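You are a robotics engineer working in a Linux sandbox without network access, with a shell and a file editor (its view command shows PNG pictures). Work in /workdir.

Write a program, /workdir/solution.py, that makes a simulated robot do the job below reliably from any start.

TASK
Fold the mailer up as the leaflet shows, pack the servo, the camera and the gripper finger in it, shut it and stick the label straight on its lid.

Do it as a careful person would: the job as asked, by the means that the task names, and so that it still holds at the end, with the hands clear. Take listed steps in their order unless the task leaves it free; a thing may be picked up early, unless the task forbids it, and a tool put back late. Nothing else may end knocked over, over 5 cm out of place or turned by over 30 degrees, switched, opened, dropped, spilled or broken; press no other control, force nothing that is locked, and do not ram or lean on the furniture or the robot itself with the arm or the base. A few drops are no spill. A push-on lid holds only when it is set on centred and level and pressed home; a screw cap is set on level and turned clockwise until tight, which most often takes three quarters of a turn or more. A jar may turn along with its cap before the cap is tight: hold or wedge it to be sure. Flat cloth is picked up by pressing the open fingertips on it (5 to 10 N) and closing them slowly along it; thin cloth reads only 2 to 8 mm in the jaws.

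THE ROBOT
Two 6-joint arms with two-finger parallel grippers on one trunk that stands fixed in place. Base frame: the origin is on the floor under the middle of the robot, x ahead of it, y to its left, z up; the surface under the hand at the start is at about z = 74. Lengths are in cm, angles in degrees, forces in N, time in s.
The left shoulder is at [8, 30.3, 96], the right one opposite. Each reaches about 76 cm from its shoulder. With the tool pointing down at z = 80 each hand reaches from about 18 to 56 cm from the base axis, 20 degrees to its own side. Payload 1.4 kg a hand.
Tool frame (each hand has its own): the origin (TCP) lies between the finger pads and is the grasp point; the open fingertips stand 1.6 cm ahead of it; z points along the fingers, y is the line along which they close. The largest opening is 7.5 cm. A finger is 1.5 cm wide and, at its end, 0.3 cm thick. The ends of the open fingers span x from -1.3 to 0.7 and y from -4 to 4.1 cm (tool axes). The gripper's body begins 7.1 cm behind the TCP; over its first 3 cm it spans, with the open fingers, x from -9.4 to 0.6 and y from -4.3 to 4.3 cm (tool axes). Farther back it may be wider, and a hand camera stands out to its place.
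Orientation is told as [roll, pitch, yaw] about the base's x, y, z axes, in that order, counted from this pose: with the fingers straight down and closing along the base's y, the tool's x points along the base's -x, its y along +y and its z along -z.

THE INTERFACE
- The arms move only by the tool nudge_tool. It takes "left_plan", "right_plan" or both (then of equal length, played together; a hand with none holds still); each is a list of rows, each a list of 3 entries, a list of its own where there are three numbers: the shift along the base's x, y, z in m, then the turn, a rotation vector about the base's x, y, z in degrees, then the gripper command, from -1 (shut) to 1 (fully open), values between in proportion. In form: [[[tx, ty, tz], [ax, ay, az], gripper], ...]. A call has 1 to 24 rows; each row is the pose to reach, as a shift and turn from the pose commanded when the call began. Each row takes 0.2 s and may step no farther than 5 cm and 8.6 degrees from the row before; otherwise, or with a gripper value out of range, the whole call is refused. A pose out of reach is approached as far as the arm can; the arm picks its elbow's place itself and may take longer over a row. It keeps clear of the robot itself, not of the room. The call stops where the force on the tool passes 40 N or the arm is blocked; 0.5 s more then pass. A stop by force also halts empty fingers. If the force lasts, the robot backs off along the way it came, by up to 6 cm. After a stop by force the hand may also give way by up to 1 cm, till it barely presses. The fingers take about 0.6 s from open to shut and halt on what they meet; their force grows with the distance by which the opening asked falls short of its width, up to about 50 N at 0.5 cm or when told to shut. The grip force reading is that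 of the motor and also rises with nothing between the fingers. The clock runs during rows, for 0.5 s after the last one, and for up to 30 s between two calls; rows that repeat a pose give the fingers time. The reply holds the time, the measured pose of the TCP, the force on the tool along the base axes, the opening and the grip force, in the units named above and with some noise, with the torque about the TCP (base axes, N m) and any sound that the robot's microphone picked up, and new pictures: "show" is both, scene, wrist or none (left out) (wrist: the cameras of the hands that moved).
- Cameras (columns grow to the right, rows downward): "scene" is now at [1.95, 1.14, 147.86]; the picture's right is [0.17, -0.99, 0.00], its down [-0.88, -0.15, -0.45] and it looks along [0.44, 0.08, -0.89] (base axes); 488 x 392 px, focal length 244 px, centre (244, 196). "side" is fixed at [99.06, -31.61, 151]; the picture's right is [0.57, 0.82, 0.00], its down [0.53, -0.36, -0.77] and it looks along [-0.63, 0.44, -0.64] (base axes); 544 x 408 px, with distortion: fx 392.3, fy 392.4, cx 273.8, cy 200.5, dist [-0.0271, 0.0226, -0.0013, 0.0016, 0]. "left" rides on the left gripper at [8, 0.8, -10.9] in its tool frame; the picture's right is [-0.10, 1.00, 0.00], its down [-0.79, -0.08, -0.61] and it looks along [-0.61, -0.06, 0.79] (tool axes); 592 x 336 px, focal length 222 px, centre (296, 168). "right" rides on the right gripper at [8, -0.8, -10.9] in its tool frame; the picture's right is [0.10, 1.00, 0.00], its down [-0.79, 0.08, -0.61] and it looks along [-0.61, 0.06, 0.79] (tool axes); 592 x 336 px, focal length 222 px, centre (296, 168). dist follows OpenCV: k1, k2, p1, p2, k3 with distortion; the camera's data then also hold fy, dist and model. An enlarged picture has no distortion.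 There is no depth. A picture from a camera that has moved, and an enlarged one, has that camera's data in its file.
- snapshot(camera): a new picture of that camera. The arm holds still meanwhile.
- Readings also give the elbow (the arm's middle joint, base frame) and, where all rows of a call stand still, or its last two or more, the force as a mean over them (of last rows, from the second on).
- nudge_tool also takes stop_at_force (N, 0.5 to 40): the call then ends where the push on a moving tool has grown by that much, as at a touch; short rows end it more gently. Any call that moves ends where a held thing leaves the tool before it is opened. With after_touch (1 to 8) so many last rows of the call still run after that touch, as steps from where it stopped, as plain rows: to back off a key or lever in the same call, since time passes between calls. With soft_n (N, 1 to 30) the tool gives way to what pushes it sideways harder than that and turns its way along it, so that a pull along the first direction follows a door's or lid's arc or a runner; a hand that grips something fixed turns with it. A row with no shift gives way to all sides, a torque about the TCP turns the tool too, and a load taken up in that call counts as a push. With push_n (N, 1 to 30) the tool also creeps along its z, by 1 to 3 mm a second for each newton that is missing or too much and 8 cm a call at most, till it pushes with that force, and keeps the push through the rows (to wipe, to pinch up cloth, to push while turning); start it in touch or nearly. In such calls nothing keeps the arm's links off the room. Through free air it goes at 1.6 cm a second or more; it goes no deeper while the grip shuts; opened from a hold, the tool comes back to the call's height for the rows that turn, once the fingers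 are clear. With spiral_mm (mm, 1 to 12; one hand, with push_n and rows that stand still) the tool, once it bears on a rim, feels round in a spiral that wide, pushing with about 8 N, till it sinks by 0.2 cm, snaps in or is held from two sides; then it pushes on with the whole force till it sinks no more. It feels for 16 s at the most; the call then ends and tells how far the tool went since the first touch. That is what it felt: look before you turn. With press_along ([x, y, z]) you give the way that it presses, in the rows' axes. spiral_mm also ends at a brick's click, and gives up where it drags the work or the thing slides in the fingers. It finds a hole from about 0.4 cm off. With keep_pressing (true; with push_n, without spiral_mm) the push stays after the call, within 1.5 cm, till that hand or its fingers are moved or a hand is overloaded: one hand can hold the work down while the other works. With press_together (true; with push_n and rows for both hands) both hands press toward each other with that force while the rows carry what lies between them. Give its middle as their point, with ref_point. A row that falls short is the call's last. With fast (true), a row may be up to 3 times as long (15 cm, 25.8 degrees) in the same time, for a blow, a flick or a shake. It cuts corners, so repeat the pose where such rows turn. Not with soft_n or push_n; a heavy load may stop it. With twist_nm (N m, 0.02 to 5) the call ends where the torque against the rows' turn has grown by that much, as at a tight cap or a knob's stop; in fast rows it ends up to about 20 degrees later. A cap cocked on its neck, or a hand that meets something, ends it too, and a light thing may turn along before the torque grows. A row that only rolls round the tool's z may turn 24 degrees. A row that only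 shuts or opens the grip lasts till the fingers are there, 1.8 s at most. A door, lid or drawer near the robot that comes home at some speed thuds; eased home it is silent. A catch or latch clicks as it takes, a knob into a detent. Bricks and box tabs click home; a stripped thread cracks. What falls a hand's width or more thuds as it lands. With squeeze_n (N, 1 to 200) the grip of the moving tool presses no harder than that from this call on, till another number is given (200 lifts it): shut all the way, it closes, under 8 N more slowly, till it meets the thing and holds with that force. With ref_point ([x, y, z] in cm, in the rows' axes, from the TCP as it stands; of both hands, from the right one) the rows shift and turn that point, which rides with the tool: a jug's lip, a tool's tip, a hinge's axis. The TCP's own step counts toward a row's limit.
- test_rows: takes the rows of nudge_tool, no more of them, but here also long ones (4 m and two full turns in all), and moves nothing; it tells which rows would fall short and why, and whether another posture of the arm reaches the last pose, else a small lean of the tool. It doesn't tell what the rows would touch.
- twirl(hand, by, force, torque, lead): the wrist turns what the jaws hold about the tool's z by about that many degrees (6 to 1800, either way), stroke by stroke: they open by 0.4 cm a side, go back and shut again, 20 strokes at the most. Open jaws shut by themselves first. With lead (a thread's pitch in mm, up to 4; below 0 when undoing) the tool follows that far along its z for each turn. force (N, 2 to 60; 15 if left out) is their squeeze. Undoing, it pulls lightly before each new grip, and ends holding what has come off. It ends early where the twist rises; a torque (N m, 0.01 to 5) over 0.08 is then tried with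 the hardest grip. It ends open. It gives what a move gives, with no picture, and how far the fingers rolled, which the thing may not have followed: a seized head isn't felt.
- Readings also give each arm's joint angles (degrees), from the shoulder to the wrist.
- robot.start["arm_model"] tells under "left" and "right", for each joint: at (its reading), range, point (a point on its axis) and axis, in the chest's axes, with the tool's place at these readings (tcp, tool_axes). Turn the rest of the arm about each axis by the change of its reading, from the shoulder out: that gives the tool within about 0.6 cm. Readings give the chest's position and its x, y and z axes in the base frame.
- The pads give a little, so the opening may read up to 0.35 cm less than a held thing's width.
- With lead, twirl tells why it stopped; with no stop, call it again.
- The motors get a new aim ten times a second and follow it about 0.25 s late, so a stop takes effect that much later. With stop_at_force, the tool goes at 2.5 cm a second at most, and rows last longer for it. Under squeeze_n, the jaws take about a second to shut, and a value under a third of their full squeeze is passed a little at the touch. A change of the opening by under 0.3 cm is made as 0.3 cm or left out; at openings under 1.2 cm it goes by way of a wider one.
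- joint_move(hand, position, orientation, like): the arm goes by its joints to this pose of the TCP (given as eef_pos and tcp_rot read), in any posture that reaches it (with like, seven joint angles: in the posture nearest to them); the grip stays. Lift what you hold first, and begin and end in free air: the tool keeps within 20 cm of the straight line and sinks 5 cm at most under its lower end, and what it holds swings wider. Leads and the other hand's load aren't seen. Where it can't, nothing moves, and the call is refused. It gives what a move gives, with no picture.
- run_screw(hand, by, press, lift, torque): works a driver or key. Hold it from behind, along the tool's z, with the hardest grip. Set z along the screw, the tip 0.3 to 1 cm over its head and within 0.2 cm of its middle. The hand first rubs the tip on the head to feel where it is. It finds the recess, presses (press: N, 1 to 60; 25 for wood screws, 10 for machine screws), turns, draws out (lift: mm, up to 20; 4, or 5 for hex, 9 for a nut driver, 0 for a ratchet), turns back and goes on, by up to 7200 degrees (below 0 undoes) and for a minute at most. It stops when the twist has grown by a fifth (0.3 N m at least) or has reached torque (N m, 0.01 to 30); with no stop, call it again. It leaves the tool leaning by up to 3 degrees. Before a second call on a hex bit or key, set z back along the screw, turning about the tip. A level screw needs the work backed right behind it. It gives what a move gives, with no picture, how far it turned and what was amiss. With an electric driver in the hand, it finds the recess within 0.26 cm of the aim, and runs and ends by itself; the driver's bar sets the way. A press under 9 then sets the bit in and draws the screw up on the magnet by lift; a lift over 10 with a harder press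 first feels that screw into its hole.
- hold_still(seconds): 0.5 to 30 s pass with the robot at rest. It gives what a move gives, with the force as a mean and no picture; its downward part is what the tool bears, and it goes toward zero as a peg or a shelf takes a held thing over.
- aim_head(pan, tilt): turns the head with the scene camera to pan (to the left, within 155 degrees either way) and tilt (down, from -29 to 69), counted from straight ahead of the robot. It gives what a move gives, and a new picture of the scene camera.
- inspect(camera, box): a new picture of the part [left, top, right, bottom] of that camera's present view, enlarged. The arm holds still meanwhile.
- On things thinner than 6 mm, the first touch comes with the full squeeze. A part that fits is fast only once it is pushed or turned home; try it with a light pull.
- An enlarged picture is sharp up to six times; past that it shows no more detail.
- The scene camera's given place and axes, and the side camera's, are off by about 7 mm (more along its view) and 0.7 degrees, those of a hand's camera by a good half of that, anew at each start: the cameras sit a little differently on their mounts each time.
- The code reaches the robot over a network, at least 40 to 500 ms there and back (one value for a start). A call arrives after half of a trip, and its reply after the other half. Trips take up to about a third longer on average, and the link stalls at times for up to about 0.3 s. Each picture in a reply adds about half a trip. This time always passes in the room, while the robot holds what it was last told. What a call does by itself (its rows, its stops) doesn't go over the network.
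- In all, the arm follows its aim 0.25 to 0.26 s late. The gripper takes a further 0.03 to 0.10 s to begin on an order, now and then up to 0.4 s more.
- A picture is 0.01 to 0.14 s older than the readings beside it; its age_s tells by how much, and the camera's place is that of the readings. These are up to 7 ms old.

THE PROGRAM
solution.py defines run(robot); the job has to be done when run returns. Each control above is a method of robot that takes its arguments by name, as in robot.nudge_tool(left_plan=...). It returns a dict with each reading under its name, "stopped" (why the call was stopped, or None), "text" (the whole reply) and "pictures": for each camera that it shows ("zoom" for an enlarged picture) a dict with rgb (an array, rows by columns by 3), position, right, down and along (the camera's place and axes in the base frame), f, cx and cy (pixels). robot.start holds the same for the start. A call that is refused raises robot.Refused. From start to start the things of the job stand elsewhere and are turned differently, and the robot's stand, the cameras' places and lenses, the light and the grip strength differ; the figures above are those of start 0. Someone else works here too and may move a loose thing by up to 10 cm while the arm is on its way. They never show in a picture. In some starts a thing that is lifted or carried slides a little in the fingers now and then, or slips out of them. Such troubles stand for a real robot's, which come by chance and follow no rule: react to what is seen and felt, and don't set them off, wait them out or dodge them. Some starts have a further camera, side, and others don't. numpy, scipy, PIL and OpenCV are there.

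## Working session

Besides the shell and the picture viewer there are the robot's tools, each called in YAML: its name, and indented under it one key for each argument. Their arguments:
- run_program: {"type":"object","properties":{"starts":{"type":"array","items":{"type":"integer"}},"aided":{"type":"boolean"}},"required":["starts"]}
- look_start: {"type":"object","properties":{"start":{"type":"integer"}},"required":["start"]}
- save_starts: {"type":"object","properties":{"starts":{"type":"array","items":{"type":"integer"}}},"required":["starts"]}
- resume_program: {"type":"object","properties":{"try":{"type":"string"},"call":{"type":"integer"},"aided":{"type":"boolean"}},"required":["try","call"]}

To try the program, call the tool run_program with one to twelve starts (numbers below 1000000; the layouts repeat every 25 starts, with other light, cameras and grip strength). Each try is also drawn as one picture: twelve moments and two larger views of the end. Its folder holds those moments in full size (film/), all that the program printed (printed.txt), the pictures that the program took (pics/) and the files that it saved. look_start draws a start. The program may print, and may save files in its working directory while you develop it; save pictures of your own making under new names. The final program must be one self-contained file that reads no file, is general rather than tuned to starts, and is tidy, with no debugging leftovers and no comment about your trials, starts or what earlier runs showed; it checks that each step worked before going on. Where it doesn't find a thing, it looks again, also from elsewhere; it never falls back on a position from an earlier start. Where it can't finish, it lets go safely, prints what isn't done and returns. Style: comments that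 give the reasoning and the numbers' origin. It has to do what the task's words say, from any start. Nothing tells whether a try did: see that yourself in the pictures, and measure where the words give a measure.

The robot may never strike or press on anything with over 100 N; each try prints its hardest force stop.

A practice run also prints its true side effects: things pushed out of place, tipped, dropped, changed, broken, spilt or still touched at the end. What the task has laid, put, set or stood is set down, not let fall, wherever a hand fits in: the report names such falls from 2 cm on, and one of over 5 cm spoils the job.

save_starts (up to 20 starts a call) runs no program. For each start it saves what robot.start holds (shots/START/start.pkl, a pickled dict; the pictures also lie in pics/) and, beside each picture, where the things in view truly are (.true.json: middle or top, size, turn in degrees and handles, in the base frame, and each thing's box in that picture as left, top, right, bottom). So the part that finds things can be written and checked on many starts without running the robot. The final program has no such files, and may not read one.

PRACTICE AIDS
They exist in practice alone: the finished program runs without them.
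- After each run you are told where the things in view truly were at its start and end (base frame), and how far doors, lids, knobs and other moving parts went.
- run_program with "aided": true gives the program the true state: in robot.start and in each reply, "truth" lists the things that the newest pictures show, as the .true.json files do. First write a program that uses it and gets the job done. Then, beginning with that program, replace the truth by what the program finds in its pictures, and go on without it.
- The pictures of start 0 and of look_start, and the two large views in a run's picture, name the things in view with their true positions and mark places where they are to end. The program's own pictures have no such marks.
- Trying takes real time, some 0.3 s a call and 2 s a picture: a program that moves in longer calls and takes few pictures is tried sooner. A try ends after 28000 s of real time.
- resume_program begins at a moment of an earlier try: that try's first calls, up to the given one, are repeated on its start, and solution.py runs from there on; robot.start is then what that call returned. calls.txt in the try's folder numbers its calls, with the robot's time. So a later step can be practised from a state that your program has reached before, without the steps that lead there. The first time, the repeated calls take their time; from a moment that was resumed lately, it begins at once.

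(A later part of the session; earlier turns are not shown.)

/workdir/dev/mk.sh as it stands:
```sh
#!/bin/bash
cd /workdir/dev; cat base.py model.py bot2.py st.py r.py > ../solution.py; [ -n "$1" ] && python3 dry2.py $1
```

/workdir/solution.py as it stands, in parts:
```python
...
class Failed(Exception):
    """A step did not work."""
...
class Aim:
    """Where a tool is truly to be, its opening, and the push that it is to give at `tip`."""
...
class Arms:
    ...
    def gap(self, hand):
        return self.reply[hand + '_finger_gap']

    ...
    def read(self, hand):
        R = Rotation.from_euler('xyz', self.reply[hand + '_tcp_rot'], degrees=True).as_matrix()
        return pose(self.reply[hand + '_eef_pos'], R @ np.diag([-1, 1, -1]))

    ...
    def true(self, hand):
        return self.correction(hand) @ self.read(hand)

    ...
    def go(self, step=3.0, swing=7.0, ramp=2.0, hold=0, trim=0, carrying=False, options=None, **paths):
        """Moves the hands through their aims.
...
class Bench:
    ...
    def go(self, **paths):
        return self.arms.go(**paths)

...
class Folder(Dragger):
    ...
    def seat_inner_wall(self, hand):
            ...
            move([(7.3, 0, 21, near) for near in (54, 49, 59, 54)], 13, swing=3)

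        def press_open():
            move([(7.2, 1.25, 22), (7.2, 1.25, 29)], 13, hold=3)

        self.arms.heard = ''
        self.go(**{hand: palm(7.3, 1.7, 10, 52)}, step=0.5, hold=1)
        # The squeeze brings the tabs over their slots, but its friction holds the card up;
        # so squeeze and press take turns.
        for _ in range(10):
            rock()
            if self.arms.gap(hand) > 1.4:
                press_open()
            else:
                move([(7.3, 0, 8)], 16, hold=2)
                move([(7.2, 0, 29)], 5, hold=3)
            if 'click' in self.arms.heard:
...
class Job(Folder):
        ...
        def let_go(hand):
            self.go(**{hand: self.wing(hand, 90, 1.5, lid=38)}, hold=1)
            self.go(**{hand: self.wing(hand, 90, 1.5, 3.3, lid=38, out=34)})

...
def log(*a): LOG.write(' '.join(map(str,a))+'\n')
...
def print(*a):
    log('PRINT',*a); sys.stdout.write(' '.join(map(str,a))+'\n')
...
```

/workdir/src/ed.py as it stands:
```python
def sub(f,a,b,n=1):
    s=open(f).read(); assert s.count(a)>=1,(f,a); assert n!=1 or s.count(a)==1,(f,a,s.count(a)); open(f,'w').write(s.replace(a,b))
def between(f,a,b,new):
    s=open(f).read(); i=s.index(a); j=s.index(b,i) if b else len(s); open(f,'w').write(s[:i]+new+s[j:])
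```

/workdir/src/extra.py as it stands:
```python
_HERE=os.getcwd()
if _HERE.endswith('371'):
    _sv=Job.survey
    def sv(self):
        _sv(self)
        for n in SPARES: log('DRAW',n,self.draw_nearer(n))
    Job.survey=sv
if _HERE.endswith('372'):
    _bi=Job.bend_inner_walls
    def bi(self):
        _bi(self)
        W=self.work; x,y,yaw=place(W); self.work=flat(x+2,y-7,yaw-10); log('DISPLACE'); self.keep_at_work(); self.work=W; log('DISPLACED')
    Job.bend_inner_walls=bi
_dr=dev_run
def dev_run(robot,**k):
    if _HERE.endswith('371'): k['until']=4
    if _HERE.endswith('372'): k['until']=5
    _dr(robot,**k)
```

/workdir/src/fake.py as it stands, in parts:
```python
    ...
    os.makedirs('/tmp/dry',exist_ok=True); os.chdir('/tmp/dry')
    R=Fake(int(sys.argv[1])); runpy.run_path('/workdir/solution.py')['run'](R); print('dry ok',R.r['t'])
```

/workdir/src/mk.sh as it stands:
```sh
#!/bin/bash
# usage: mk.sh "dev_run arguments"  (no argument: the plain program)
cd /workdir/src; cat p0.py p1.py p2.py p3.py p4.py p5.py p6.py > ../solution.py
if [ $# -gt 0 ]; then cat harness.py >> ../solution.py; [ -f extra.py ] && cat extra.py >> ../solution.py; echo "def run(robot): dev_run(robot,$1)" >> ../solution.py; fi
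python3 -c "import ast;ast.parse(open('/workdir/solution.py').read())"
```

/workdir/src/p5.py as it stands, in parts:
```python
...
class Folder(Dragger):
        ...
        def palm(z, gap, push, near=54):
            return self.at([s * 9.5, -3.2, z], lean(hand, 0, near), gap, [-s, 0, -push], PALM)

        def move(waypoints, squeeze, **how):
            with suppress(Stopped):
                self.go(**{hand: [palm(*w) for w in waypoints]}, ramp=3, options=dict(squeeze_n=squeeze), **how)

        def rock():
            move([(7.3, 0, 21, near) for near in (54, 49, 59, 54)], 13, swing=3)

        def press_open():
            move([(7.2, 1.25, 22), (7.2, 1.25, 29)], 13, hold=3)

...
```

```bash
cd /workdir/runs; for s in 366 374 364 371 372; do grep "^===" 122_start$s/log.txt | sed -n '1p;$p'; done; for s in 366 374; do echo "#### $s"; grep "^CAL" 122_start$s/log.txt | cut -c1-220;  grep "^TOUCH" 122_start$s/log.txt; sed -n '/^=== 10,1/,/^=== 10,2/p' 122_start$s/log.txt | cut -c1-230; done
```

```text
=== 0,0 measuring the blank call 0 t 0 04:18:10
=== end call 466 t 743 04:51:15
=== 0,0 measuring the blank call 0 t 0 04:18:10
=== end call 431 t 608 04:47:57
=== 0,0 measuring the blank call 0 t 0 04:18:45
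=== end call 467 t 596 04:46:50
=== 0,0 measuring the blank call 0 t 0 04:18:10
=== end call 168 t 295 04:27:11
=== 0,0 measuring the blank call 0 t 0 04:18:10
=== end call 182 t 323 04:28:17
#### 366
CAL [  46.6  -11.  -112.8] ([47.6, -10.9, 74.1], -113.0) [256, 147, 121, 188, 113, 139, 171, 218, 189, 49, 167] {'left': array([-0. , -2.1,  3.5,  3.2,  1. ,  0.3]), 'right': array([-0.2, -1.8,  2.8,  2. , -0.1, -0.4])}
CAL [ 45.6   1.3 -93. ] ([46.8, 1.5, 74.2], -93.0) [259, 204, 208, 198, 201, 104, 128, 202, 193, 133, 142] {'left': array([-0. , -2. ,  2.8,  3.4,  0.4,  0.1]), 'right': array([-0.2, -1.9,  2.8,  2.4,  0.9, -0.5])}
TOUCH []
TOUCH [-0.  -0.   0.   0.  -0.1 -0. ]
=== 10,1 folding the left side call 336 t 580 04:42:15
337   r[9.6,-1.1,4.4] e[0.1,-0.1,-0.1] F[0,0,10] g0.87  
338   l[-24.4,-1.6,9.9] e[-0.1,-0.1,-0.1] F[0,0,1] g5.02  
339 LOOK [ 38.1   0.9 -93.1] err [-1.1 -0.3 -0.1] n 172  {'Lo': -1}
340   l[-18.8,-1.8,2.7] e[0,-0.3,-0.1] F[0,0,0] g5.02  
341   l[-18.8,-1.7,3.2] e[0.1,-0.2,0] F[-1,-1,0] g0.20  Li=54 Lt=5 Lo=3 
343   l[-10.8,-1.5,10.6] e[0.2,0,-0.1] F[-2,0,-1] g0.20  Li=21 Lt=-2 Lo=79 
345   l[-9.8,-1.5,10.7] e[0.6,0,0] F[-2,0,-1] g0.20  Lo=86 
347   l[-14.8,-1.4,9.4] e[0.3,0.1,-0.2] F[2,2,-2] g0.20  Li=31 Lo=54 
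348   l[-14.9,-1.3,9.5] e[0.2,0.2,0] F[1,1,0] g3.02  Lo=47 
349   l[-15.4,-1.4,14.5] e[0.1,0.1,0] F[0,0,-2] g3.02  Li=35 
--- roll_inner_wall left
350   l[-20.7,2.8,7.6] e[0,0,-0.1] F[-1,-1,0] g2.52  Lo=43 
351   l[-12.7,3.5,8.4] e[0.6,0.7,0.9] F[-1,0,0] g6.21  Li=46 Lt=2 Lo=78 
352   l[-11.0,3.1,8.0] e[0.6,0.3,0.5] F[-1,0,2] g6.21  Li=54 Lo=85 
354   l[-8.3,2.8,7.8] e[0.9,0,0.5] F[-1,1,1] g6.21  Li=61 Lt=6 Lo=90 
356   l[-7.8,3.0,6.9] e[0.1,0.2,0.3] F[-3,-1,2] g6.21  Li=72 
358   l[-7.7,3.1,6.0] e[-0.1,0.3,0.4] F[-3,1,1] g5.63  Li=87 Lt=11 
360   l[-7.7,3.1,5.2] e[0,0.3,0.5] F[-4,0,3] g4.99  Li=104 
362   l[-7.9,3.1,4.2] e[0.1,0.3,0.4] F[-3,0,2] g4.00  Li=124 
364   l[-8.3,3.1,3.5] e[0.2,0.3,0.4] F[-3,-1,4] g2.75  Lfe=90 Li=140 Lbe=90 
366   l[-8.8,3.1,3.3] e[0.3,0.3,0.5] F[-3,-2,7] g1.88  Li=131 Lt=32 
--- seat_inner_wall left
372   l[-9.2,-3.6,7.7] e[0.3,-0.4,0.4] F[1,-8,19] g1.74  MAI(39.4,0.9,0.1,-93) Li=121 Lt=48 
374   l[-9.4,-3.8,7.5] e[0.1,-0.6,0.2] F[2,-1,21] g0.84  Li=118 Lt=62 
376   l[-9.6,-3.5,7.7] e[-0.1,-0.3,0.4] F[-1,-3,13] g0.84  
378   l[-9.6,-4.2,6.8] e[-0.1,-1.0,-0.4] F[0,-3,28] g0.84 a[-3,0,0]  
380   r[10,0.3,3.0] e[0.1,0.2,0.2] F[1,-3,1] g0.87  
382   l[-9.4,-3.7,7.5] e[0.1,-0.5,0.2] F[-2,-2,20] g0.87  
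384   l[-9.4,-3.4,7.7] e[0.1,-0.2,0.4] F[-2,-2,12] g0.87  
386   l[-9.5,-4.1,6.8] e[0,-0.9,-0.4] F[-1,-1,29] g0.87 a[-3,0,-1]  
388   r[10.1,0.1,3.1] e[0.1,0.1,0] F[0,1,0] g0.87  
390   l[-9.3,-3.7,7.5] e[0.2,-0.5,0.2] F[-2,-4,20] g0.87  MAI(39.2,0.8,0.3,-95,t1) Li=115 Lt=65 
392   l[-9.4,-3.4,7.8] e[0.1,-0.2,0.5] F[-1,-3,11] g0.87  
394   l[-9.4,-4.1,6.8] e[0.1,-0.9,-0.4] F[0,-2,28] g0.87 a[-3,0,-1]  
396   r[10.3,-0.2,3.2] e[0,0,0] F[-1,2,-2] g0.87  
398   l[-9.3,-3.7,7.4] e[0.2,-0.5,0.1] F[-1,-2,20] g0.87  
400   l[-9.3,-3.4,7.8] e[0.2,-0.2,0.5] F[-1,-2,11] g0.87  
402   l[-9.3,-4.1,6.8] e[0.2,-0.9,-0.4] F[0,-2,27] g0.87 a[-3,0,-2]  
404   r[10.4,-0.4,3.3] e[0,0,0] F[-2,2,-1] g0.87  
406   l[-9.1,-3.7,7.4] e[0.4,-0.5,0.1] F[-1,-3,19] g0.87  
408   l[-9.2,-3.4,7.8] e[0.3,-0.2,0.5] F[-1,-2,9] g0.87  
410   l[-9.2,-4.1,6.8] e[0.3,-0.9,-0.4] F[0,-2,26] g0.87 a[-3,0,-2]  MAI(39.0,0.5,0.3,-97,t1) 
412   r[10.5,-0.7,3.3] e[0,0,0] F[-2,0,-3] g0.87  
414   l[-9.1,-3.7,7.5] e[0.4,-0.5,0.2] F[0,-2,19] g0.87  
416   l[-9.1,-3.4,7.8] e[0.4,-0.2,0.5] F[-1,-4,11] g0.87  
418   l[-9.1,-4.0,6.8] e[0.4,-0.8,-0.4] F[-1,-2,28] g0.87 a[-3,0,-3]  Li=112 Lt=68 
420   r[10.7,-1.0,3.3] e[0,0,0] F[-1,1,-3] g0.87  
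422   l[-9.0,-3.7,7.4] e[0.5,-0.5,0.1] F[1,-3,21] g0.90 a[-1,-1,-3]  
424   l[-9.0,-3.4,7.8] e[0.5,-0.2,0.5] F[0,-2,8] g0.90  
426   l[-9.0,-4.1,6.8] e[0.5,-0.9,-0.4] F[-1,-1,26] g0.90 a[-3,0,-3]  
428   r[10.8,-1.2,3.4] e[0,0,0] F[-1,2,-3] g0.87  
430   l[-8.9,-3.7,7.4] e[0.6,-0.5,0.1] F[1,-1,19] g0.90 a[-1,-1,-3]  
432   l[-9.0,-3.4,7.8] e[0.5,-0.2,0.5] F[0,-2,11] g0.90  MAI(38.7,0.1,0.4,-98,t2) 
434   l[-8.9,-4.1,6.8] e[0.6,-0.9,-0.4] F[-2,-2,26] g0.90 a[-3,0,-3]  
436   r[10.9,-1.3,3.4] e[0,0,0] F[-1,1,-4] g0.87  
438   l[-8.8,-3.8,7.4] e[0.7,-0.6,0.1] F[-1,-2,18] g0.90 a[-1,-1,-3]  
440   l[-8.9,-3.4,7.8] e[0.6,-0.2,0.5] F[0,-3,9] g0.90  
442   l[-8.9,-4.1,6.8] e[0.6,-0.9,-0.4] F[0,-2,26] g0.90 a[-3,-1,-3]  
444   r[10.9,-1.5,3.6] e[0,0,0] F[-2,2,-3] g0.90  
446   l[-8.7,-3.8,7.4] e[0.8,-0.6,0.1] F[0,-1,19] g0.90 a[-1,-1,-3]  Lt=70 
448   l[-8.8,-3.5,7.7] e[0.7,-0.3,0.4] F[1,-2,11] g0.90 a[0,-1,-3]  
450   l[-8.8,-4.1,6.8] e[0.7,-0.9,-0.4] F[1,-3,27] g0.90 a[-3,-1,-4]  
452   r[11.1,-1.7,3.6] e[0,0,0] F[-1,1,-3] g0.87  
454   l[-8.8,-2.9,7.9] e[0.7,0.3,0.4] F[2,1,0] g2.49  MAI(38.3,-0.1,0.4,-100,t1) Li=97 Lt=82 heard: click, click
=== 10,2 folding the left side call 454 t 731 04:50:38
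#### 374
CAL [ 39.5  -2.1 -77.3] ([39.1, -2.2, 74.1], -78.0) [239, 176, 177, 200, 180, 117, 115, 191, 174, 102, 123] {'left': array([-0.7, -1.5,  2.6, -2.6,  0.3, -0.7]), 'right': array([ 0.1, -0.9,  1.5, -3.2,  0.3,  0.7])}
CAL [ 40.6  -1.5 -84.5] ([40.2, -1.6, 74.2], -85.0) [259, 199, 204, 193, 192, 115, 119, 189, 194, 131, 135] {'left': array([-0.9, -1.6,  3.2, -3. ,  0.5, -0.9]), 'right': array([ 0.1, -0.9,  1.5, -3.3,  0.2,  0.8])}
TOUCH []
TOUCH [-0.1  0.  -0.   0.  -0.  -0. ]
=== 10,1 folding the left side call 262 t 417 04:36:16
264   r[9.6,-1.0,4.5] e[0.1,0,0] F[0,-1,11] g0.87  
265   l[-24.4,-1.6,9.8] e[-0.1,-0.1,-0.2] F[0,1,1] g5.02  
266 LOOK [ 38.7  -0.7 -92.8] err [0.4 0.  0.2] n 143  {'Lo': -2}
267   l[-18.9,-1.8,2.6] e[-0.1,-0.3,-0.2] F[-2,0,1] g5.02  
268   l[-18.7,-1.8,3.2] e[0.2,-0.3,0.1] F[1,0,-1] g0.19  Li=53 Lt=5 
270   l[-11.0,-1.4,10.7] e[0,0.1,0] F[-4,-1,0] g0.23  Li=22 Lt=-1 Lo=78 
272   l[-9.7,-1.3,10.8] e[0.6,0.2,0.1] F[-3,1,0] g0.23  Li=18 Lo=87 
274   l[-14.8,-1.2,9.6] e[0.3,0.3,0.1] F[3,1,-4] g0.19  Li=30 Lo=54 
275   l[-15.0,-1.4,9.6] e[0.1,0.1,0.1] F[0,0,0] g3.00  Lo=47 
276   l[-15.5,-1.5,14.7] e[0,0,0.1] F[0,0,-1] g3.00  Li=33 
--- roll_inner_wall left
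277   l[-20.7,2.6,7.5] e[0,-0.2,-0.1] F[0,0,1] g2.51  Lo=42 
278   l[-12.7,3.1,8.5] e[0.7,0.3,1.0] F[0,0,0] g6.19  Li=44 Lt=3 Lo=78 
279   l[-10.9,2.9,8.2] e[0.7,0.1,0.6] F[-1,1,1] g6.50  Li=51 Lo=86 
280   l[-8.2,2.6,7.8] e[1.0,-0.2,0.5] F[-1,-1,1] g6.12  Li=63 Lt=8 Lo=90 
281   l[-7.9,2.9,6.8] e[0,0.1,0.3] F[-3,0,3] g6.12  Li=73 
282   l[-7.8,3.0,5.8] e[-0.2,0.2,0.2] F[-3,0,1] g5.62  Li=91 Lt=12 
284   l[-7.8,3.0,5.1] e[-0.1,0.2,0.4] F[-5,-1,2] g4.98  Li=107 
286   l[-8.1,3.0,3.9] e[0,0.2,0.1] F[-3,0,2] g4.03  Li=128 
288   l[-8.6,3.0,3.3] e[0,0.2,0.2] F[-4,-1,5] g2.70  Li=138 Lt=16 
294   l[-9.1,3.0,3.1] e[0,0.2,0.3] F[-4,-1,6] g1.75  Li=128 Lt=39 
--- seat_inner_wall left
300   l[-9.3,-3.4,8.0] e[0.2,-0.2,0.7] F[0,-6,21] g1.71  Li=124 Lt=44 
304   l[-9.7,4.1,3.8] e[0,0,0] F[0,-1,1] g0.84  MAI(38.8,-0.9,0.4,-93,t2) Li=118 Lt=61 stopped in row 12 (left hand): the force on the tool passed its limit at 43 N (the readings are from after the
306   l[-9.4,-3.2,8.0] e[0.1,0,0.7] F[-2,-6,15] g0.84  MAI(38.7,-1.1,0.3,-95,t1) 
308   l[-9.8,-3.6,7.3] e[-0.3,-0.4,0.1] F[-2,-4,35] g0.84  
309   r[10.3,-0.1,3.1] e[0.2,0,-0.1] F[0,-1,0] g0.87  
311   l[-9.5,-3.3,7.8] e[0,-0.1,0.5] F[-2,-1,21] g0.84  
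313   l[-9.3,-3.1,8.0] e[0.2,0.1,0.7] F[-2,-3,12] g0.84  
315   l[-9.7,-3.6,7.3] e[-0.2,-0.4,0.1] F[-1,-4,31] g0.84  
316   r[10.3,-0.4,3.1] e[0,0,0] F[0,0,0] g0.87  
318   l[-9.4,-3.3,7.8] e[0.1,-0.1,0.5] F[0,-2,22] g0.87  
320   l[-9.2,-3.1,8.0] e[0.3,0.1,0.7] F[-1,-2,12] g0.87  MAI(38.5,-1.3,0.3,-97,t1) 
322   l[-9.5,-3.5,7.3] e[0,-0.3,0.1] F[-3,-3,32] g0.87  Lt=64 
323   r[10.4,-0.6,3.1] e[0.1,0,0] F[1,0,0] g0.87  Li=116 
325   l[-9.3,-3.3,7.8] e[0.2,-0.1,0.5] F[-1,-1,21] g0.87  
327   l[-9.2,-3.0,8.0] e[0.3,0.2,0.7] F[-1,-3,12] g0.87  
329   l[-9.5,-3.6,7.3] e[0,-0.4,0.1] F[-2,-2,29] g0.87  
330   r[10.5,-0.7,3.1] e[0,0,0] F[1,0,1] g0.87  
332   l[-9.2,-3.3,7.8] e[0.3,-0.1,0.5] F[-3,0,20] g0.87  
334   l[-9.1,-3.0,8.0] e[0.4,0.2,0.7] F[-1,-2,13] g0.87  
336   l[-9.5,-3.6,7.3] e[0,-0.4,0.1] F[0,0,29] g0.87  
337   r[10.5,-0.9,3.1] e[0,0,0] F[1,1,1] g0.87  
339   l[-9.2,-3.3,7.8] e[0.3,-0.1,0.5] F[-2,-1,18] g0.87  Li=113 Lt=67 
341   l[-9.1,-3.1,8.0] e[0.4,0.1,0.7] F[-1,-2,11] g0.87  
343   l[-9.4,-3.5,7.3] e[0.1,-0.3,0.1] F[-1,-1,29] g0.87  
344   r[10.6,-1.0,3.2] e[0,0,0] F[0,0,-2] g0.87  
346   l[-9.1,-3.3,7.8] e[0.4,-0.1,0.5] F[-1,-2,22] g0.87  MAI(38.1,-1.6,0.3,-98,t1) 
348   l[-8.9,-3.1,8.0] e[0.6,0.1,0.7] F[-1,-2,12] g0.87  
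350   l[-9.3,-3.6,7.3] e[0.2,-0.4,0.1] F[-1,-1,29] g0.87  
351   r[10.7,-1.2,3.2] e[0,0,0] F[0,0,-1] g0.87  
353   l[-9.0,-3.3,7.8] e[0.5,-0.1,0.5] F[0,-1,20] g0.87  
355   l[-8.9,-3.1,8.0] e[0.6,0.1,0.7] F[-1,-3,13] g0.87  
357   l[-9.3,-3.6,7.3] e[0.2,-0.4,0.1] F[1,-1,30] g0.87  
358   r[10.7,-1.4,3.2] e[0,0,0] F[0,0,0] g0.87  
360   l[-9.0,-3.3,7.8] e[0.5,-0.1,0.5] F[-1,-2,21] g0.87  
362   l[-8.9,-3.1,8.0] e[0.6,0.1,0.7] F[-1,-2,11] g0.87  
364   l[-9.2,-3.6,7.3] e[0.3,-0.4,0.1] F[-1,0,28] g0.87 a[-1,1,-3]  
365   r[10.7,-1.4,3.1] e[0,0,0] F[1,0,1] g0.87  
367   l[-9.0,-3.3,7.8] e[0.5,-0.1,0.5] F[-1,-1,20] g0.87  Li=110 Lt=70 
369   l[-8.9,-3.1,8.0] e[0.6,0.1,0.7] F[-1,-1,12] g0.87  
371   l[-9.2,-3.6,7.2] e[0.3,-0.4,0] F[-1,-1,30] g0.87 a[-1,1,-3]  
372   r[10.8,-1.4,3.1] e[0,0,0] F[2,-1,1] g0.87  
374   l[-8.3,-2.8,8.2] e[1.2,0.4,0.7] F[1,0,-2] g2.51  Li=100 Lt=60 
PRINT Trouble with the left wall: the left wall's tabs did not click home.
376   l[-7.4,4.7,4.0] e[0.5,0,0.2] F[-2,-1,-1] g7.49 r[10.3,-2.1,4.5] e[0.5,-1.2,0] F[0,-1,14] g0.87 a[-3,0,-1]  MAI(37.3,-1.2,0.1,-94) Li=75 Lt=40 Lo=74 Lbe=89 
378   l[-14.8,4.7,15.0] e[0,0,0.1] F[2,1,0] g7.49  
379 LOOK [ 37.5  -1.  -92.8] err [0.4 0.1 0.2] n 90 moved {'Lo': 50, 'Li': 78}
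381   r[9.8,-0.8,4.4] e[0.4,-1.2,-0.1] F[0,1,12] g0.87 a[-3,0,0]  
382   l[-24.3,-1.7,9.9] e[0,-0.2,-0.1] F[0,-1,0] g5.02  
383 LOOK [ 37.4  -1.  -92.5] err [ 0.4 -0.   0.5] n 118  {'Lo': 49}
384   l[-15.5,-1.7,14.3] e[0.1,-0.2,-0.2] F[-2,-1,-1] g3.00  MAI(37.0,-1.0,0.2,-92) 
--- roll_inner_wall left
385   l[-20.6,2.5,7.6] e[0.1,-0.3,-0.1] F[0,-1,1] g2.51  Lo=52 
386   l[-12.4,2.9,8.4] e[0.9,0.1,0.9] F[0,0,0] g6.19  
387   l[-11.3,2.9,8.0] e[0.3,0.1,0.4] F[-4,-3,4] g6.50  Lo=55 
388   l[-8.9,2.5,7.1] e[0.3,-0.3,-0.2] F[-1,-1,1] g6.12  Lo=76 Lfe=89 
389   l[-7.7,2.2,6.1] e[0.2,-0.6,-0.5] F[-1,-1,2] g6.12  Lo=89 
391   l[-7.6,2.0,5.0] e[0,-0.8,-0.7] F[-2,0,1] g5.62  
393   l[-7.7,2.0,4.2] e[0,-0.8,-0.5] F[-4,-1,2] g4.94  Li=83 Lt=45 
395   l[-8.0,2.0,3.2] e[0.1,-0.8,-0.6] F[-2,-1,1] g3.95  Li=96 Lt=49 
397   l[-8.5,1.9,2.4] e[0.1,-0.9,-0.7] F[-2,0,2] g2.70  Li=108 Lt=54 
399   l[-9.0,1.9,2.2] e[0.1,-0.9,-0.6] F[-3,-1,4] g1.71  Li=111 Lt=61 
--- seat_inner_wall left
401   l[-9.4,-4.2,7.8] e[0.1,-1.0,0.5] F[-5,-11,26] g1.71  MAI(37.3,-1.4,0.1,-93) Li=100 Lt=73 
403   l[-9.4,-3.9,7.7] e[0.1,-0.7,0.4] F[-3,-9,25] g1.41  
405   l[-9.5,-4.1,7.3] e[0,-0.9,0.1] F[-3,-7,33] g1.41  
407   r[10.1,0.1,3.0] e[0,0.1,0.1] F[0,1,0] g0.87  
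409   l[-9.3,-3.5,7.7] e[0.2,-0.3,0.4] F[-4,-7,24] g1.33  Li=104 Lt=70 
411   l[-9.4,-3.2,8.0] e[0.1,0,0.7] F[-3,-6,10] g0.91  Li=111 
413   l[-9.8,-3.7,7.1] e[-0.3,-0.5,-0.1] F[-1,-6,29] g0.91  Li=99 Lt=81 heard: click, click
415   l[-9.5,-3.2,7.6] e[0,0,0.3] F[-1,-2,17] g0.95  Li=90 Lt=91 
417   l[-9.7,-3.5,7.0] e[-0.2,-0.3,-0.2] F[-2,-3,27] g1.25  
419   l[-9.0,-2.8,7.9] e[0.5,0.4,0.4] F[0,-1,0] g2.43  
=== 10,2 folding the left side call 419 t 599 04:47:34
```

```bash
cd /workdir/runs; grep -B9 "^DRAW" 122_start371/log.txt | cut -c1-200; sed -n '/^DISPLACE$/,/^=== 4,1/p' 122_start372/log.txt | grep "LOOK\|DISPL\|===\|FAIL" | cut -c1-200
```

```text
16 SPOT gripper finger 3.51 [34.1 21.3 72. ] err [-0.2  0.1  2. ]
17   l[48.6,-15.2,25.8] e[0.1,0.1,-0.2] F[1,2,-2] g00  
18 SPOT servo 3.65 [ 57.9  19.3 116. ] err [-0.2  0.3 -2. ]
19   l[10.3,-21.1,3.4] e[0.1,0.1,0.1] F[1,0,0] g00  
20   l[10.2,-21.1,2.3] e[0,0,0.5] F[2,2,6] g00  SER(58.6,18.9,0.9,118) 
21   l[15.8,-18.3,2.2] e[0.3,0.1,0.4] F[-3,0,4] g00  SER(52.4,20.2,0.9,117) 
22   l[15.6,-18.3,12.6] e[0.1,0.1,-0.2] F[0,-1,-1] g00  
23   l[48.7,-15.2,26.0] e[0.1,0.2,0] F[-1,-1,0] g00  
24 SPOT servo 3.68 [ 52.3  20.5 116. ] err [-0.1  0.3 -1. ]
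DRAW servo True
25   l[48.7,-15.2,26.0] e[0.2,0.2,0] F[0,0,-1] g00  
26 SPOT camera 3.47 [44.  28.9 88. ] err [-0.2  0.1  2. ]
27   l[28.9,-21.0,3.2] e[0.2,0,-0.1] F[0,-1,1] g00  
28   l[29.2,-20.7,1.8] e[0.4,0.3,0] F[0,-1,5] g00  
29   l[33.9,-17.0,1.8] e[0.5,0.3,0] F[-2,-1,3] g00  CAM(38.4,28.8,0.9,87) 
30   l[33.6,-17.4,12.8] e[0.1,-0.1,0] F[0,0,-2] g00  
31   l[48.7,-15.3,26.0] e[0.1,0,0] F[0,1,-1] g00  
32 SPOT camera 3.42 [38.2 28.8 88. ] err [-0.2 -0.   1. ]
DRAW camera True
33   l[48.7,-15.3,26.0] e[0.1,0,0] F[0,0,-1] g00  
34 SPOT gripper finger 3.58 [34.2 21.3 72. ] err [-0.1  0.1  2. ]
36   l[30.3,-5.5,3.3] e[0.1,0.2,0] F[1,0,1] g00  
38   l[30.7,-5.6,1.8] e[0.5,0.1,0] F[1,1,6] g00  
40   l[37.1,-5.8,1.8] e[0.9,0.1,0] F[-3,1,3] g00  GRI(29.4,25.4,0.9,75,t1) 
42   l[36.3,-6.0,12.8] e[0.1,-0.1,0] F[0,0,-1] g00  
43   l[48.6,-15.2,25.9] e[0.1,0.1,-0.1] F[0,1,-1] g00  
44 SPOT gripper finger 3.59 [29.4 25.5 76. ] err [-0.   0.1  1. ]
DRAW gripper finger True
DISPLACE
125 LOOK [ 41.8   6.5 -88.3] err [-0.4 -0.2 -0.3] n 257  
140 LOOK [ 41.8   6.5 -88.4] err [-0.4 -0.2 -0.4] n 182  
144 LOOK [ 43.4   3.4 -97.2] err [-0.4 -0.1 -0.2] n 209  
DISPLACED
=== 4,0 raising the front wall call 144 t 261 04:26:01
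146 LOOK [ 43.4   3.4 -97.2] err [-0.4 -0.1 -0.2] n 249  
148 LOOK [ 43.4   3.4 -97.2] err [-0.4 -0.1 -0.2] n 175  
153 LOOK [ 42.3   8.9 -91.6] err [-0.4 -0.1 -0.6] n 206 moved 
156 LOOK [ 42.3   8.8 -91.6] err [-0.4 -0.2 -0.6] n 133  {'F': 0}
171 LOOK [ 42.5   8.7 -90.7] err [-0.3 -0.2  0.3] n 127  {'F': 15}
=== 4,1 raising the front wall call 171 t 303 04:27:34
```

```bash
cd /workdir/runs; cat > /tmp/seat.py <<'E'
import glob,re,sys
for f in sorted(glob.glob('/workdir/runs/1[01][0-9]_*/log.txt')+glob.glob('/workdir/runs/12*/log.txt')):
    src=open(f.replace('log.txt','solution.py')).read()
    if 'squeeze and press take turns' not in src: continue
    L=open(f).read().split('\n')
    for i,l in enumerate(L):
        if l.startswith('--- seat'):
            h=l.split()[-1][0]; H=h.upper(); out=[]; t=None
            for m in L[max(0,i-8):i]:
                x=re.search(H+r't=(\d+)',m); t=x.group(1) if x else t
            for m in L[i+1:]:
                if m.startswith(('===','PRINT','---')): 
                    if m.startswith('PRINT'): out.append('FAIL')
                    break
                x=re.search(H+r't=(-?\d+)',m); t=x.group(1) if x else t
                g=re.search(r' '+h+r'\[.*?g(\d*\.\d+|00)',m)
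                if g: out.append(f"{g.group(1)}/{t}"+('*' if 'click' in m else ''))
            print(f.split('/')[3][:3],f.split('/')[3][9:],h,len(out),' '.join(out[:11]),'...' if len(out)>11 else '',' '.join(out[11:][-4:]))
E
python3 /tmp/seat.py | tail -70
```

```text
109 193 l 10 1.78/39 0.89/72 0.89/72 0.89/72 0.89/82* 0.89/82 0.89/82 0.89/90 1.22/90 2.52/90  
109 194 r 20 2.26/38 2.78/38 2.68/42 2.18/47 1.87/51 0.99/56 0.91/59 0.91/59 0.91/64 0.91/64 0.94/64 ... 0.96/81 0.96/90 1.25/90 2.44/90
109 194 l 7 1.72/41 0.91/84* 0.91/84 0.91/84 0.91/91 1.22/91 2.52/91  
109 197 r 30 2.48/37 2.85/37 2.82/41 2.39/45 2.08/50 1.43/55 1.27/63 0.87/66 0.87/66 0.87/66 0.87/66 ... 0.90/69 0.90/69 2.51/63 FAIL
109 197 r 17 2.29/43 2.88/43 2.64/47 1.98/54 1.40/60 0.93/65 0.93/65 0.96/65 0.96/70 0.93/70 0.96/70 ... 0.96/80* 0.96/90 1.27/90 2.48/90
109 197 l 7 1.74/63 0.93/72 0.93/72 0.96/80* 0.96/92 1.27/92 2.48/92  
109 198 r 31 2.10/42 2.55/42 2.27/47 1.65/55 1.09/61 0.95/67 0.95/67 0.98/67 0.98/70 0.95/70 0.98/70 ... 0.98/70 1.01/70 2.52/63 FAIL
109 198 r 21 1.99/47 2.58/47 2.24/52 1.23/62 0.92/62 0.95/67 0.95/70 0.95/70 0.98/70 0.98/70 0.95/70 ... 1.01/90 0.98/90 1.29/90 2.49/90
109 198 l 7 1.68/49 0.95/91* 0.95/91 0.90/91 0.90/91 1.32/91 2.52/91  
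112 198 r 19 1.74/50 0.84/67 0.84/67 0.87/67 0.87/67 0.87/67 0.87/67 0.87/73 0.87/73 0.87/73 0.87/79 ... 0.87/79 0.87/84 1.29/84 2.49/84
112 198 l 10 1.54/72 1.12/69 1.01/69 0.87/69 0.92/80* 0.92/80 0.95/80 0.95/91 1.26/91 2.55/91  
115 222 r 33 1.73/47 0.89/70 0.89/70 0.86/70 0.86/70 0.86/70 0.86/70 0.86/70 0.86/70 0.86/70 0.86/70 ... 0.86/70 0.86/70 2.47/70 FAIL
115 222 r 28 1.73/73 1.31/73 0.89/69 0.87/69 0.87/69 0.87/69 0.87/69 0.87/69 0.87/69 0.87/69 0.87/69 ... 0.89/83 0.89/88 1.31/91 2.51/91
115 222 l 7 1.61/50 0.93/91* 0.91/91 0.91/91 0.91/91 1.22/91 2.53/91  
115 228 r 16 1.73/44 0.86/64 0.86/64 0.86/64 0.86/69 0.86/69 0.86/69 0.87/75 0.87/75 0.87/75 0.89/82* ... 0.87/82 0.89/82 1.27/89 2.49/89
115 228 l 7 1.71/42 0.93/91* 0.93/91 0.95/91 0.95/91 1.25/91 2.45/91  
115 233 r 10 1.59/74 1.35/70 0.99/70 0.99/70 0.96/90* 0.93/90 0.96/90 0.93/90 1.35/90 2.55/90  
115 233 l 7 1.59/44 0.93/90* 0.93/90 0.93/90 0.93/90 1.23/90 2.55/90  
115 237 r 33 1.73/53 0.94/70 0.90/70 0.90/70 0.90/70 0.90/70 0.94/70 0.94/70 0.90/70 0.94/70 0.94/70 ... 0.90/70 0.94/70 2.52/59 FAIL
115 237 r 33 1.73/73 1.30/70 0.90/70 0.94/70 0.94/70 0.90/70 0.94/70 0.94/70 0.90/70 0.94/70 0.94/70 ... 0.90/70 0.94/70 2.56/59 FAIL
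115 237 r 13 1.66/73 1.40/73 1.04/69 0.90/69 0.90/73 0.90/73 0.90/73 0.90/81* 0.90/81 0.90/81 0.90/91 ... 1.22/91 2.52/91
115 237 l 33 1.73/42 0.86/61 0.86/61 0.86/61 0.86/61 0.86/61 0.86/61 0.86/61 0.86/61 0.86/61 0.86/61 ... 0.86/64 0.86/64 2.48/70 FAIL
115 237 l 9 1.73/74 1.44/71 1.44/71 1.30/71 0.90/71 0.94/80* 0.94/91 1.30/91 2.52/91  
115 239 r 16 1.74/46 0.89/66 0.89/66 0.89/66 0.89/70 0.89/70 0.89/70 0.89/70 0.89/70 0.89/70 0.89/83* ... 0.89/83 0.93/90 1.22/90 2.52/90
115 239 l 7 1.70/41 0.93/91* 0.93/91 0.89/91 0.89/91 1.29/91 2.52/91  
115 241 r 7 1.73/45 0.94/85* 0.90/85 0.90/85 0.90/90 1.30/90 2.48/90  
115 241 l 7 1.73/40 0.94/91* 0.94/91 0.94/91 0.94/91 1.30/91 2.48/91  
115 250 r 32 1.64/50 0.84/61 0.84/61 0.86/61 0.86/61 0.86/61 0.86/64 0.86/64 0.86/64 0.86/64 0.86/68 ... 0.90/81* 0.90/81 0.90/81 2.50/85
115 250 l 10 1.70/46 0.88/71 0.88/71 0.88/71 0.90/81* 0.90/81 0.90/81 0.90/85 1.22/91 2.52/91  
115 256 r 7 1.68/61 0.94/89* 0.94/89 0.94/89 0.94/89 1.26/89 2.45/89  
115 256 l 7 1.71/50 0.94/91* 0.94/91 0.94/91 0.94/91 1.36/91 2.48/91  
115 269 r 19 1.60/48 0.86/60 0.86/60 0.86/60 0.86/60 0.86/60 0.86/63 0.86/63 0.86/66 0.86/66 0.86/73 ... 0.90/82 0.90/87 1.29/90 2.50/90
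115 269 l 7 1.64/44 0.94/91* 0.94/91 0.94/91 0.97/91 1.36/91 2.46/91  
115 296 r 16 1.68/52 0.85/67 0.85/67 0.85/67 0.85/67 0.85/70 0.85/70 0.88/76 0.88/76 0.88/76 0.88/81* ... 0.88/81 0.88/86 1.27/90 2.48/90
115 296 l 33 1.68/43 0.85/61 0.85/61 0.85/61 0.85/61 0.85/61 0.85/61 0.85/61 0.85/61 0.85/61 0.85/61 ... 0.85/61 0.85/61 2.48/68 FAIL
115 296 l 13 1.70/72 1.32/72 1.20/69 1.20/69 1.02/69 0.95/69 0.97/69 0.95/91* 0.93/91 0.95/91 0.95/91 ... 1.25/91 2.55/91
115 311 r 7 1.66/64 1.18/70 0.89/70 0.93/82* 0.96/91 1.26/91 2.44/91  
115 311 l 7 1.70/41 0.93/91* 0.93/91 0.93/91 0.96/91 1.26/91 2.55/91  
118 237 r 16 1.69/46 0.86/66 0.86/66 0.86/66 0.90/73 0.90/73 0.90/73 0.90/78 0.90/78 0.90/78 0.94/81* ... 0.94/81 0.94/81 1.22/91 2.52/91
119 329 r 7 1.67/54 0.96/88* 0.90/88 0.90/88 0.90/91 1.30/91 2.51/91  
119 329 l 7 1.71/41 0.96/91* 0.90/91 0.90/91 0.90/91 1.30/91 2.51/91  
119 330 r 34 1.70/45 0.91/62 0.84/62 0.84/62 0.84/62 0.84/62 0.84/62 0.84/62 0.84/62 0.84/62 0.84/62 ... 0.98/80 0.96/91 1.27/91 2.47/91
119 330 l 7 1.73/50 0.96/91* 0.91/91 0.91/91 0.91/91 1.32/91 2.52/91  
119 332 r 34 1.77/42 0.85/62 0.85/62 0.85/62 0.86/65 0.86/65 0.87/65 0.88/68 0.88/68 0.88/68 0.89/68 ... 0.93/78 0.93/80 1.21/91 2.51/91
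119 332 l 7 1.66/42 0.93/90* 0.92/90 0.95/90 0.93/90 1.24/90 2.55/90  
119 334 r 22 1.67/47 0.94/70 0.87/70 0.87/70 0.87/70 0.87/70 0.87/70 0.87/70 0.87/70 0.87/70 0.88/73 ... 0.90/80 0.88/80 1.29/91 2.48/91
119 334 l 7 1.70/46 0.95/90* 0.90/90 0.90/90 0.88/90 1.29/90 2.50/90  
119 335 r 33 1.61/48 0.85/60 0.85/60 0.85/60 0.85/60 0.85/60 0.85/60 0.85/63 0.85/63 0.85/63 0.86/63 ... 0.90/66 0.90/66 2.51/66 FAIL
119 335 r 12 1.70/74 1.42/71 1.42/71 1.25/71 1.22/71 0.90/71 0.91/82* 0.91/82 0.91/82 0.91/86 1.21/90 ... 2.51/90
119 335 l 7 1.59/62 0.95/91* 0.94/91 0.95/91 0.96/91 1.31/91 2.51/91  
119 338 r 13 1.72/43 0.86/65 0.86/65 0.86/65 0.88/77 0.88/77 0.88/77 0.91/83* 0.91/83 0.91/83 0.91/89 ... 1.22/89 2.52/89
119 338 l 7 1.61/46 0.96/91* 0.94/91 0.96/91 0.96/91 1.35/91 2.55/91  
119 340 r 7 1.71/43 0.93/90* 0.93/90 0.93/90 0.96/90 1.27/90 2.45/90  
119 340 l 7 1.61/47 0.96/91* 0.93/91 0.96/91 0.96/91 1.27/91 2.45/91  
119 342 r 7 1.56/73 1.33/73 0.91/69 0.91/80* 0.95/90 1.25/90 2.47/90  
119 342 l 7 1.71/51 0.95/91* 0.91/91 0.95/91 0.95/91 1.25/91 2.47/91  
119 343 r 13 1.71/47 0.87/72 0.87/72 0.87/72 0.87/78 0.87/78 0.87/78 0.90/80* 0.90/80 0.90/80 0.90/80 ... 1.30/91 2.49/91
119 343 l 7 1.74/50 0.96/91* 0.93/91 0.90/91 0.90/91 1.30/91 2.52/91  
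119 345 r 7 1.56/50 0.88/88* 0.88/88 0.88/88 0.88/88 1.30/88 2.50/88  
119 345 l 7 1.61/46 0.91/90* 0.91/90 0.94/90 0.94/90 1.22/90 2.52/90  
119 348 r 13 1.68/47 0.86/62 0.86/62 0.86/62 0.88/71 0.88/71 0.88/71 0.90/81* 0.90/81 0.90/81 0.90/84 ... 1.30/90 2.52/90
119 348 l 7 1.72/46 0.94/91* 0.94/91 0.94/91 0.97/91 1.36/91 2.46/91  
122 364 r 33 1.63/46 0.84/61 0.84/61 0.84/61 0.84/61 0.84/61 0.84/61 0.84/65 0.84/65 0.87/65 0.87/65 ... 0.91/70 0.91/70 2.51/64 FAIL
122 364 r 10 1.67/73 1.33/70 0.99/70 0.99/70 0.95/86* 0.91/86 0.95/90 0.95/90 1.33/90 2.55/90  
122 364 l 7 1.67/43 0.91/91* 0.91/91 0.95/91 0.95/91 1.25/91 2.55/91  
122 366 r 13 1.68/57 0.87/72 0.87/72 0.87/72 0.87/77 0.87/77 0.87/77 0.90/80* 0.87/80 0.90/80 0.90/80 ... 1.28/92 2.49/92
122 366 l 32 1.74/48 0.84/62 0.84/62 0.84/62 0.87/62 0.87/62 0.87/62 0.87/65 0.87/65 0.87/65 0.87/65 ... 0.90/70 0.90/70 0.90/70 2.49/82*
122 374 r 10 1.60/48 0.91/70 0.87/70 0.91/70 0.95/87* 0.91/87 0.95/90 0.91/90 1.25/90 2.55/90  
122 374 l 33 1.71/44 0.84/61 0.84/61 0.84/61 0.84/61 0.84/61 0.84/61 0.87/61 0.87/61 0.87/64 0.87/64 ... 0.87/70 0.87/70 2.51/60 FAIL
122 374 l 9 1.71/73 1.41/73 1.41/73 1.33/70 0.91/70 0.91/81* 0.95/91 1.25/91 2.43/91  
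```

```bash
cd /workdir/src; rm extra.py; python3 - <<'E'
from ed import sub, between
between('p5.py','''        self.arms.heard = \'\'
        self.go(**{hand: palm(7.3, 1.7''','''        self.folds.update({'front': 90, f'{hand} front ear\'''','''        def let_go():
            self.go(**{hand: palm(7.5, 2.5, 0)}, ramp=5, options=dict(squeeze_n=200))

        self.arms.heard = \'\'
        self.go(**{hand: palm(7.3, 1.7, 10, 52)}, step=0.5, hold=1)
        # The squeeze brings the tabs over their slots, but its friction holds the card up;
        # so squeeze and press take turns.
        for _ in range(10):
            rock()
            if self.arms.gap(hand) > 1.4:
                press_open()
            else:
                move([(7.3, 0, 8)], 16, hold=2)
                move([(7.2, 0, 29)], 5, hold=3)
            if 'click' in self.arms.heard:
                break
            # The other hand yields, since what it forces on the box may bind the inner wall.
            self.go(**{other: Aim(self.arms.true(other), 0)}, ramp=6)
        else:
            # The tabs may yet drop in as the fingers open.
            let_go()
        if 'click' not in self.arms.heard:
            raise Failed(f'the {hand} wall\\'s tabs did not click home')
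        # At the click the wall's top is still up to 10 degrees high.
        for _ in range(2):
            rock()
            press_open()
        let_go()
''')
E
sed -n '/def seat_inner_wall/,/def fold_side/p' p5.py; ./mk.sh; cd /tmp; python3 -c "import sys; sys.path.insert(0,'/workdir'); import solution"; cd /workdir/src; awk 'length>120' ../solution.py; python3 dry.py "[22]" -q | tail -4; cp -r /workdir/src /workdir/src_bak_123; ps aux --sort=-%cpu | head -4
```

```text
    def seat_inner_wall(self, hand):
        """The palm presses the wall's top down, with the fingers shut on it, till the tabs click home."""
        s, other = SIDE[hand], OTHER[hand]

        def palm(z, gap, push, near=54):
            return self.at([s * 9.5, -3.2, z], lean(hand, 0, near), gap, [-s, 0, -push], PALM)

        def move(waypoints, squeeze, **how):
            with suppress(Stopped):
                self.go(**{hand: [palm(*w) for w in waypoints]}, ramp=3, options=dict(squeeze_n=squeeze), **how)

        def rock():
            move([(7.3, 0, 21, near) for near in (54, 49, 59, 54)], 13, swing=3)

        def press_open():
            move([(7.2, 1.25, 22), (7.2, 1.25, 29)], 13, hold=3)

        def let_go():
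            self.go(**{hand: palm(7.5, 2.5, 0)}, ramp=5, options=dict(squeeze_n=200))

        self.arms.heard = ''
        self.go(**{hand: palm(7.3, 1.7, 10, 52)}, step=0.5, hold=1)
        # The squeeze brings the tabs over their slots, but its friction holds the card up;
        # so squeeze and press take turns.
        for _ in range(10):
            rock()
            if self.arms.gap(hand) > 1.4:
                press_open()
            else:
                move([(7.3, 0, 8)], 16, hold=2)
                move([(7.2, 0, 29)], 5, hold=3)
            if 'click' in self.arms.heard:
                break
            # The other hand yields, since what it forces on the box may bind the inner wall.
            self.go(**{other: Aim(self.arms.true(other), 0)}, ramp=6)
        else:
            # The tabs may yet drop in as the fingers open.
            let_go()
        if 'click' not in self.arms.heard:
            raise Failed(f'the {hand} wall\'s tabs did not click home')
        # At the click the wall's top is still up to 10 degrees high.
        for _ in range(2):
            rock()
            press_open()
        let_go()
        self.folds.update({'front': 90, f'{hand} front ear': 90, f'{hand} back ear': 90})

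    def fold_side(self, hand):
   take servo (180, 29, -0.1)
   take camera (0, 22, -1.2)
   take gripper finger (0, 20, -1.6)
   ok 327 574 work [ 41.5   9.  -90. ] tests 95 
USER       PID %CPU %MEM    VSZ   RSS TTY      STAT START   TIME COMMAND
agent    23923 50.0  0.1   7112  4232 ?        R    04:54   0:00 ps aux --sort=-%cpu
root     20633  0.9  0.0      0     0 ?        I    01:12   2:03 [kdamond.0]
```

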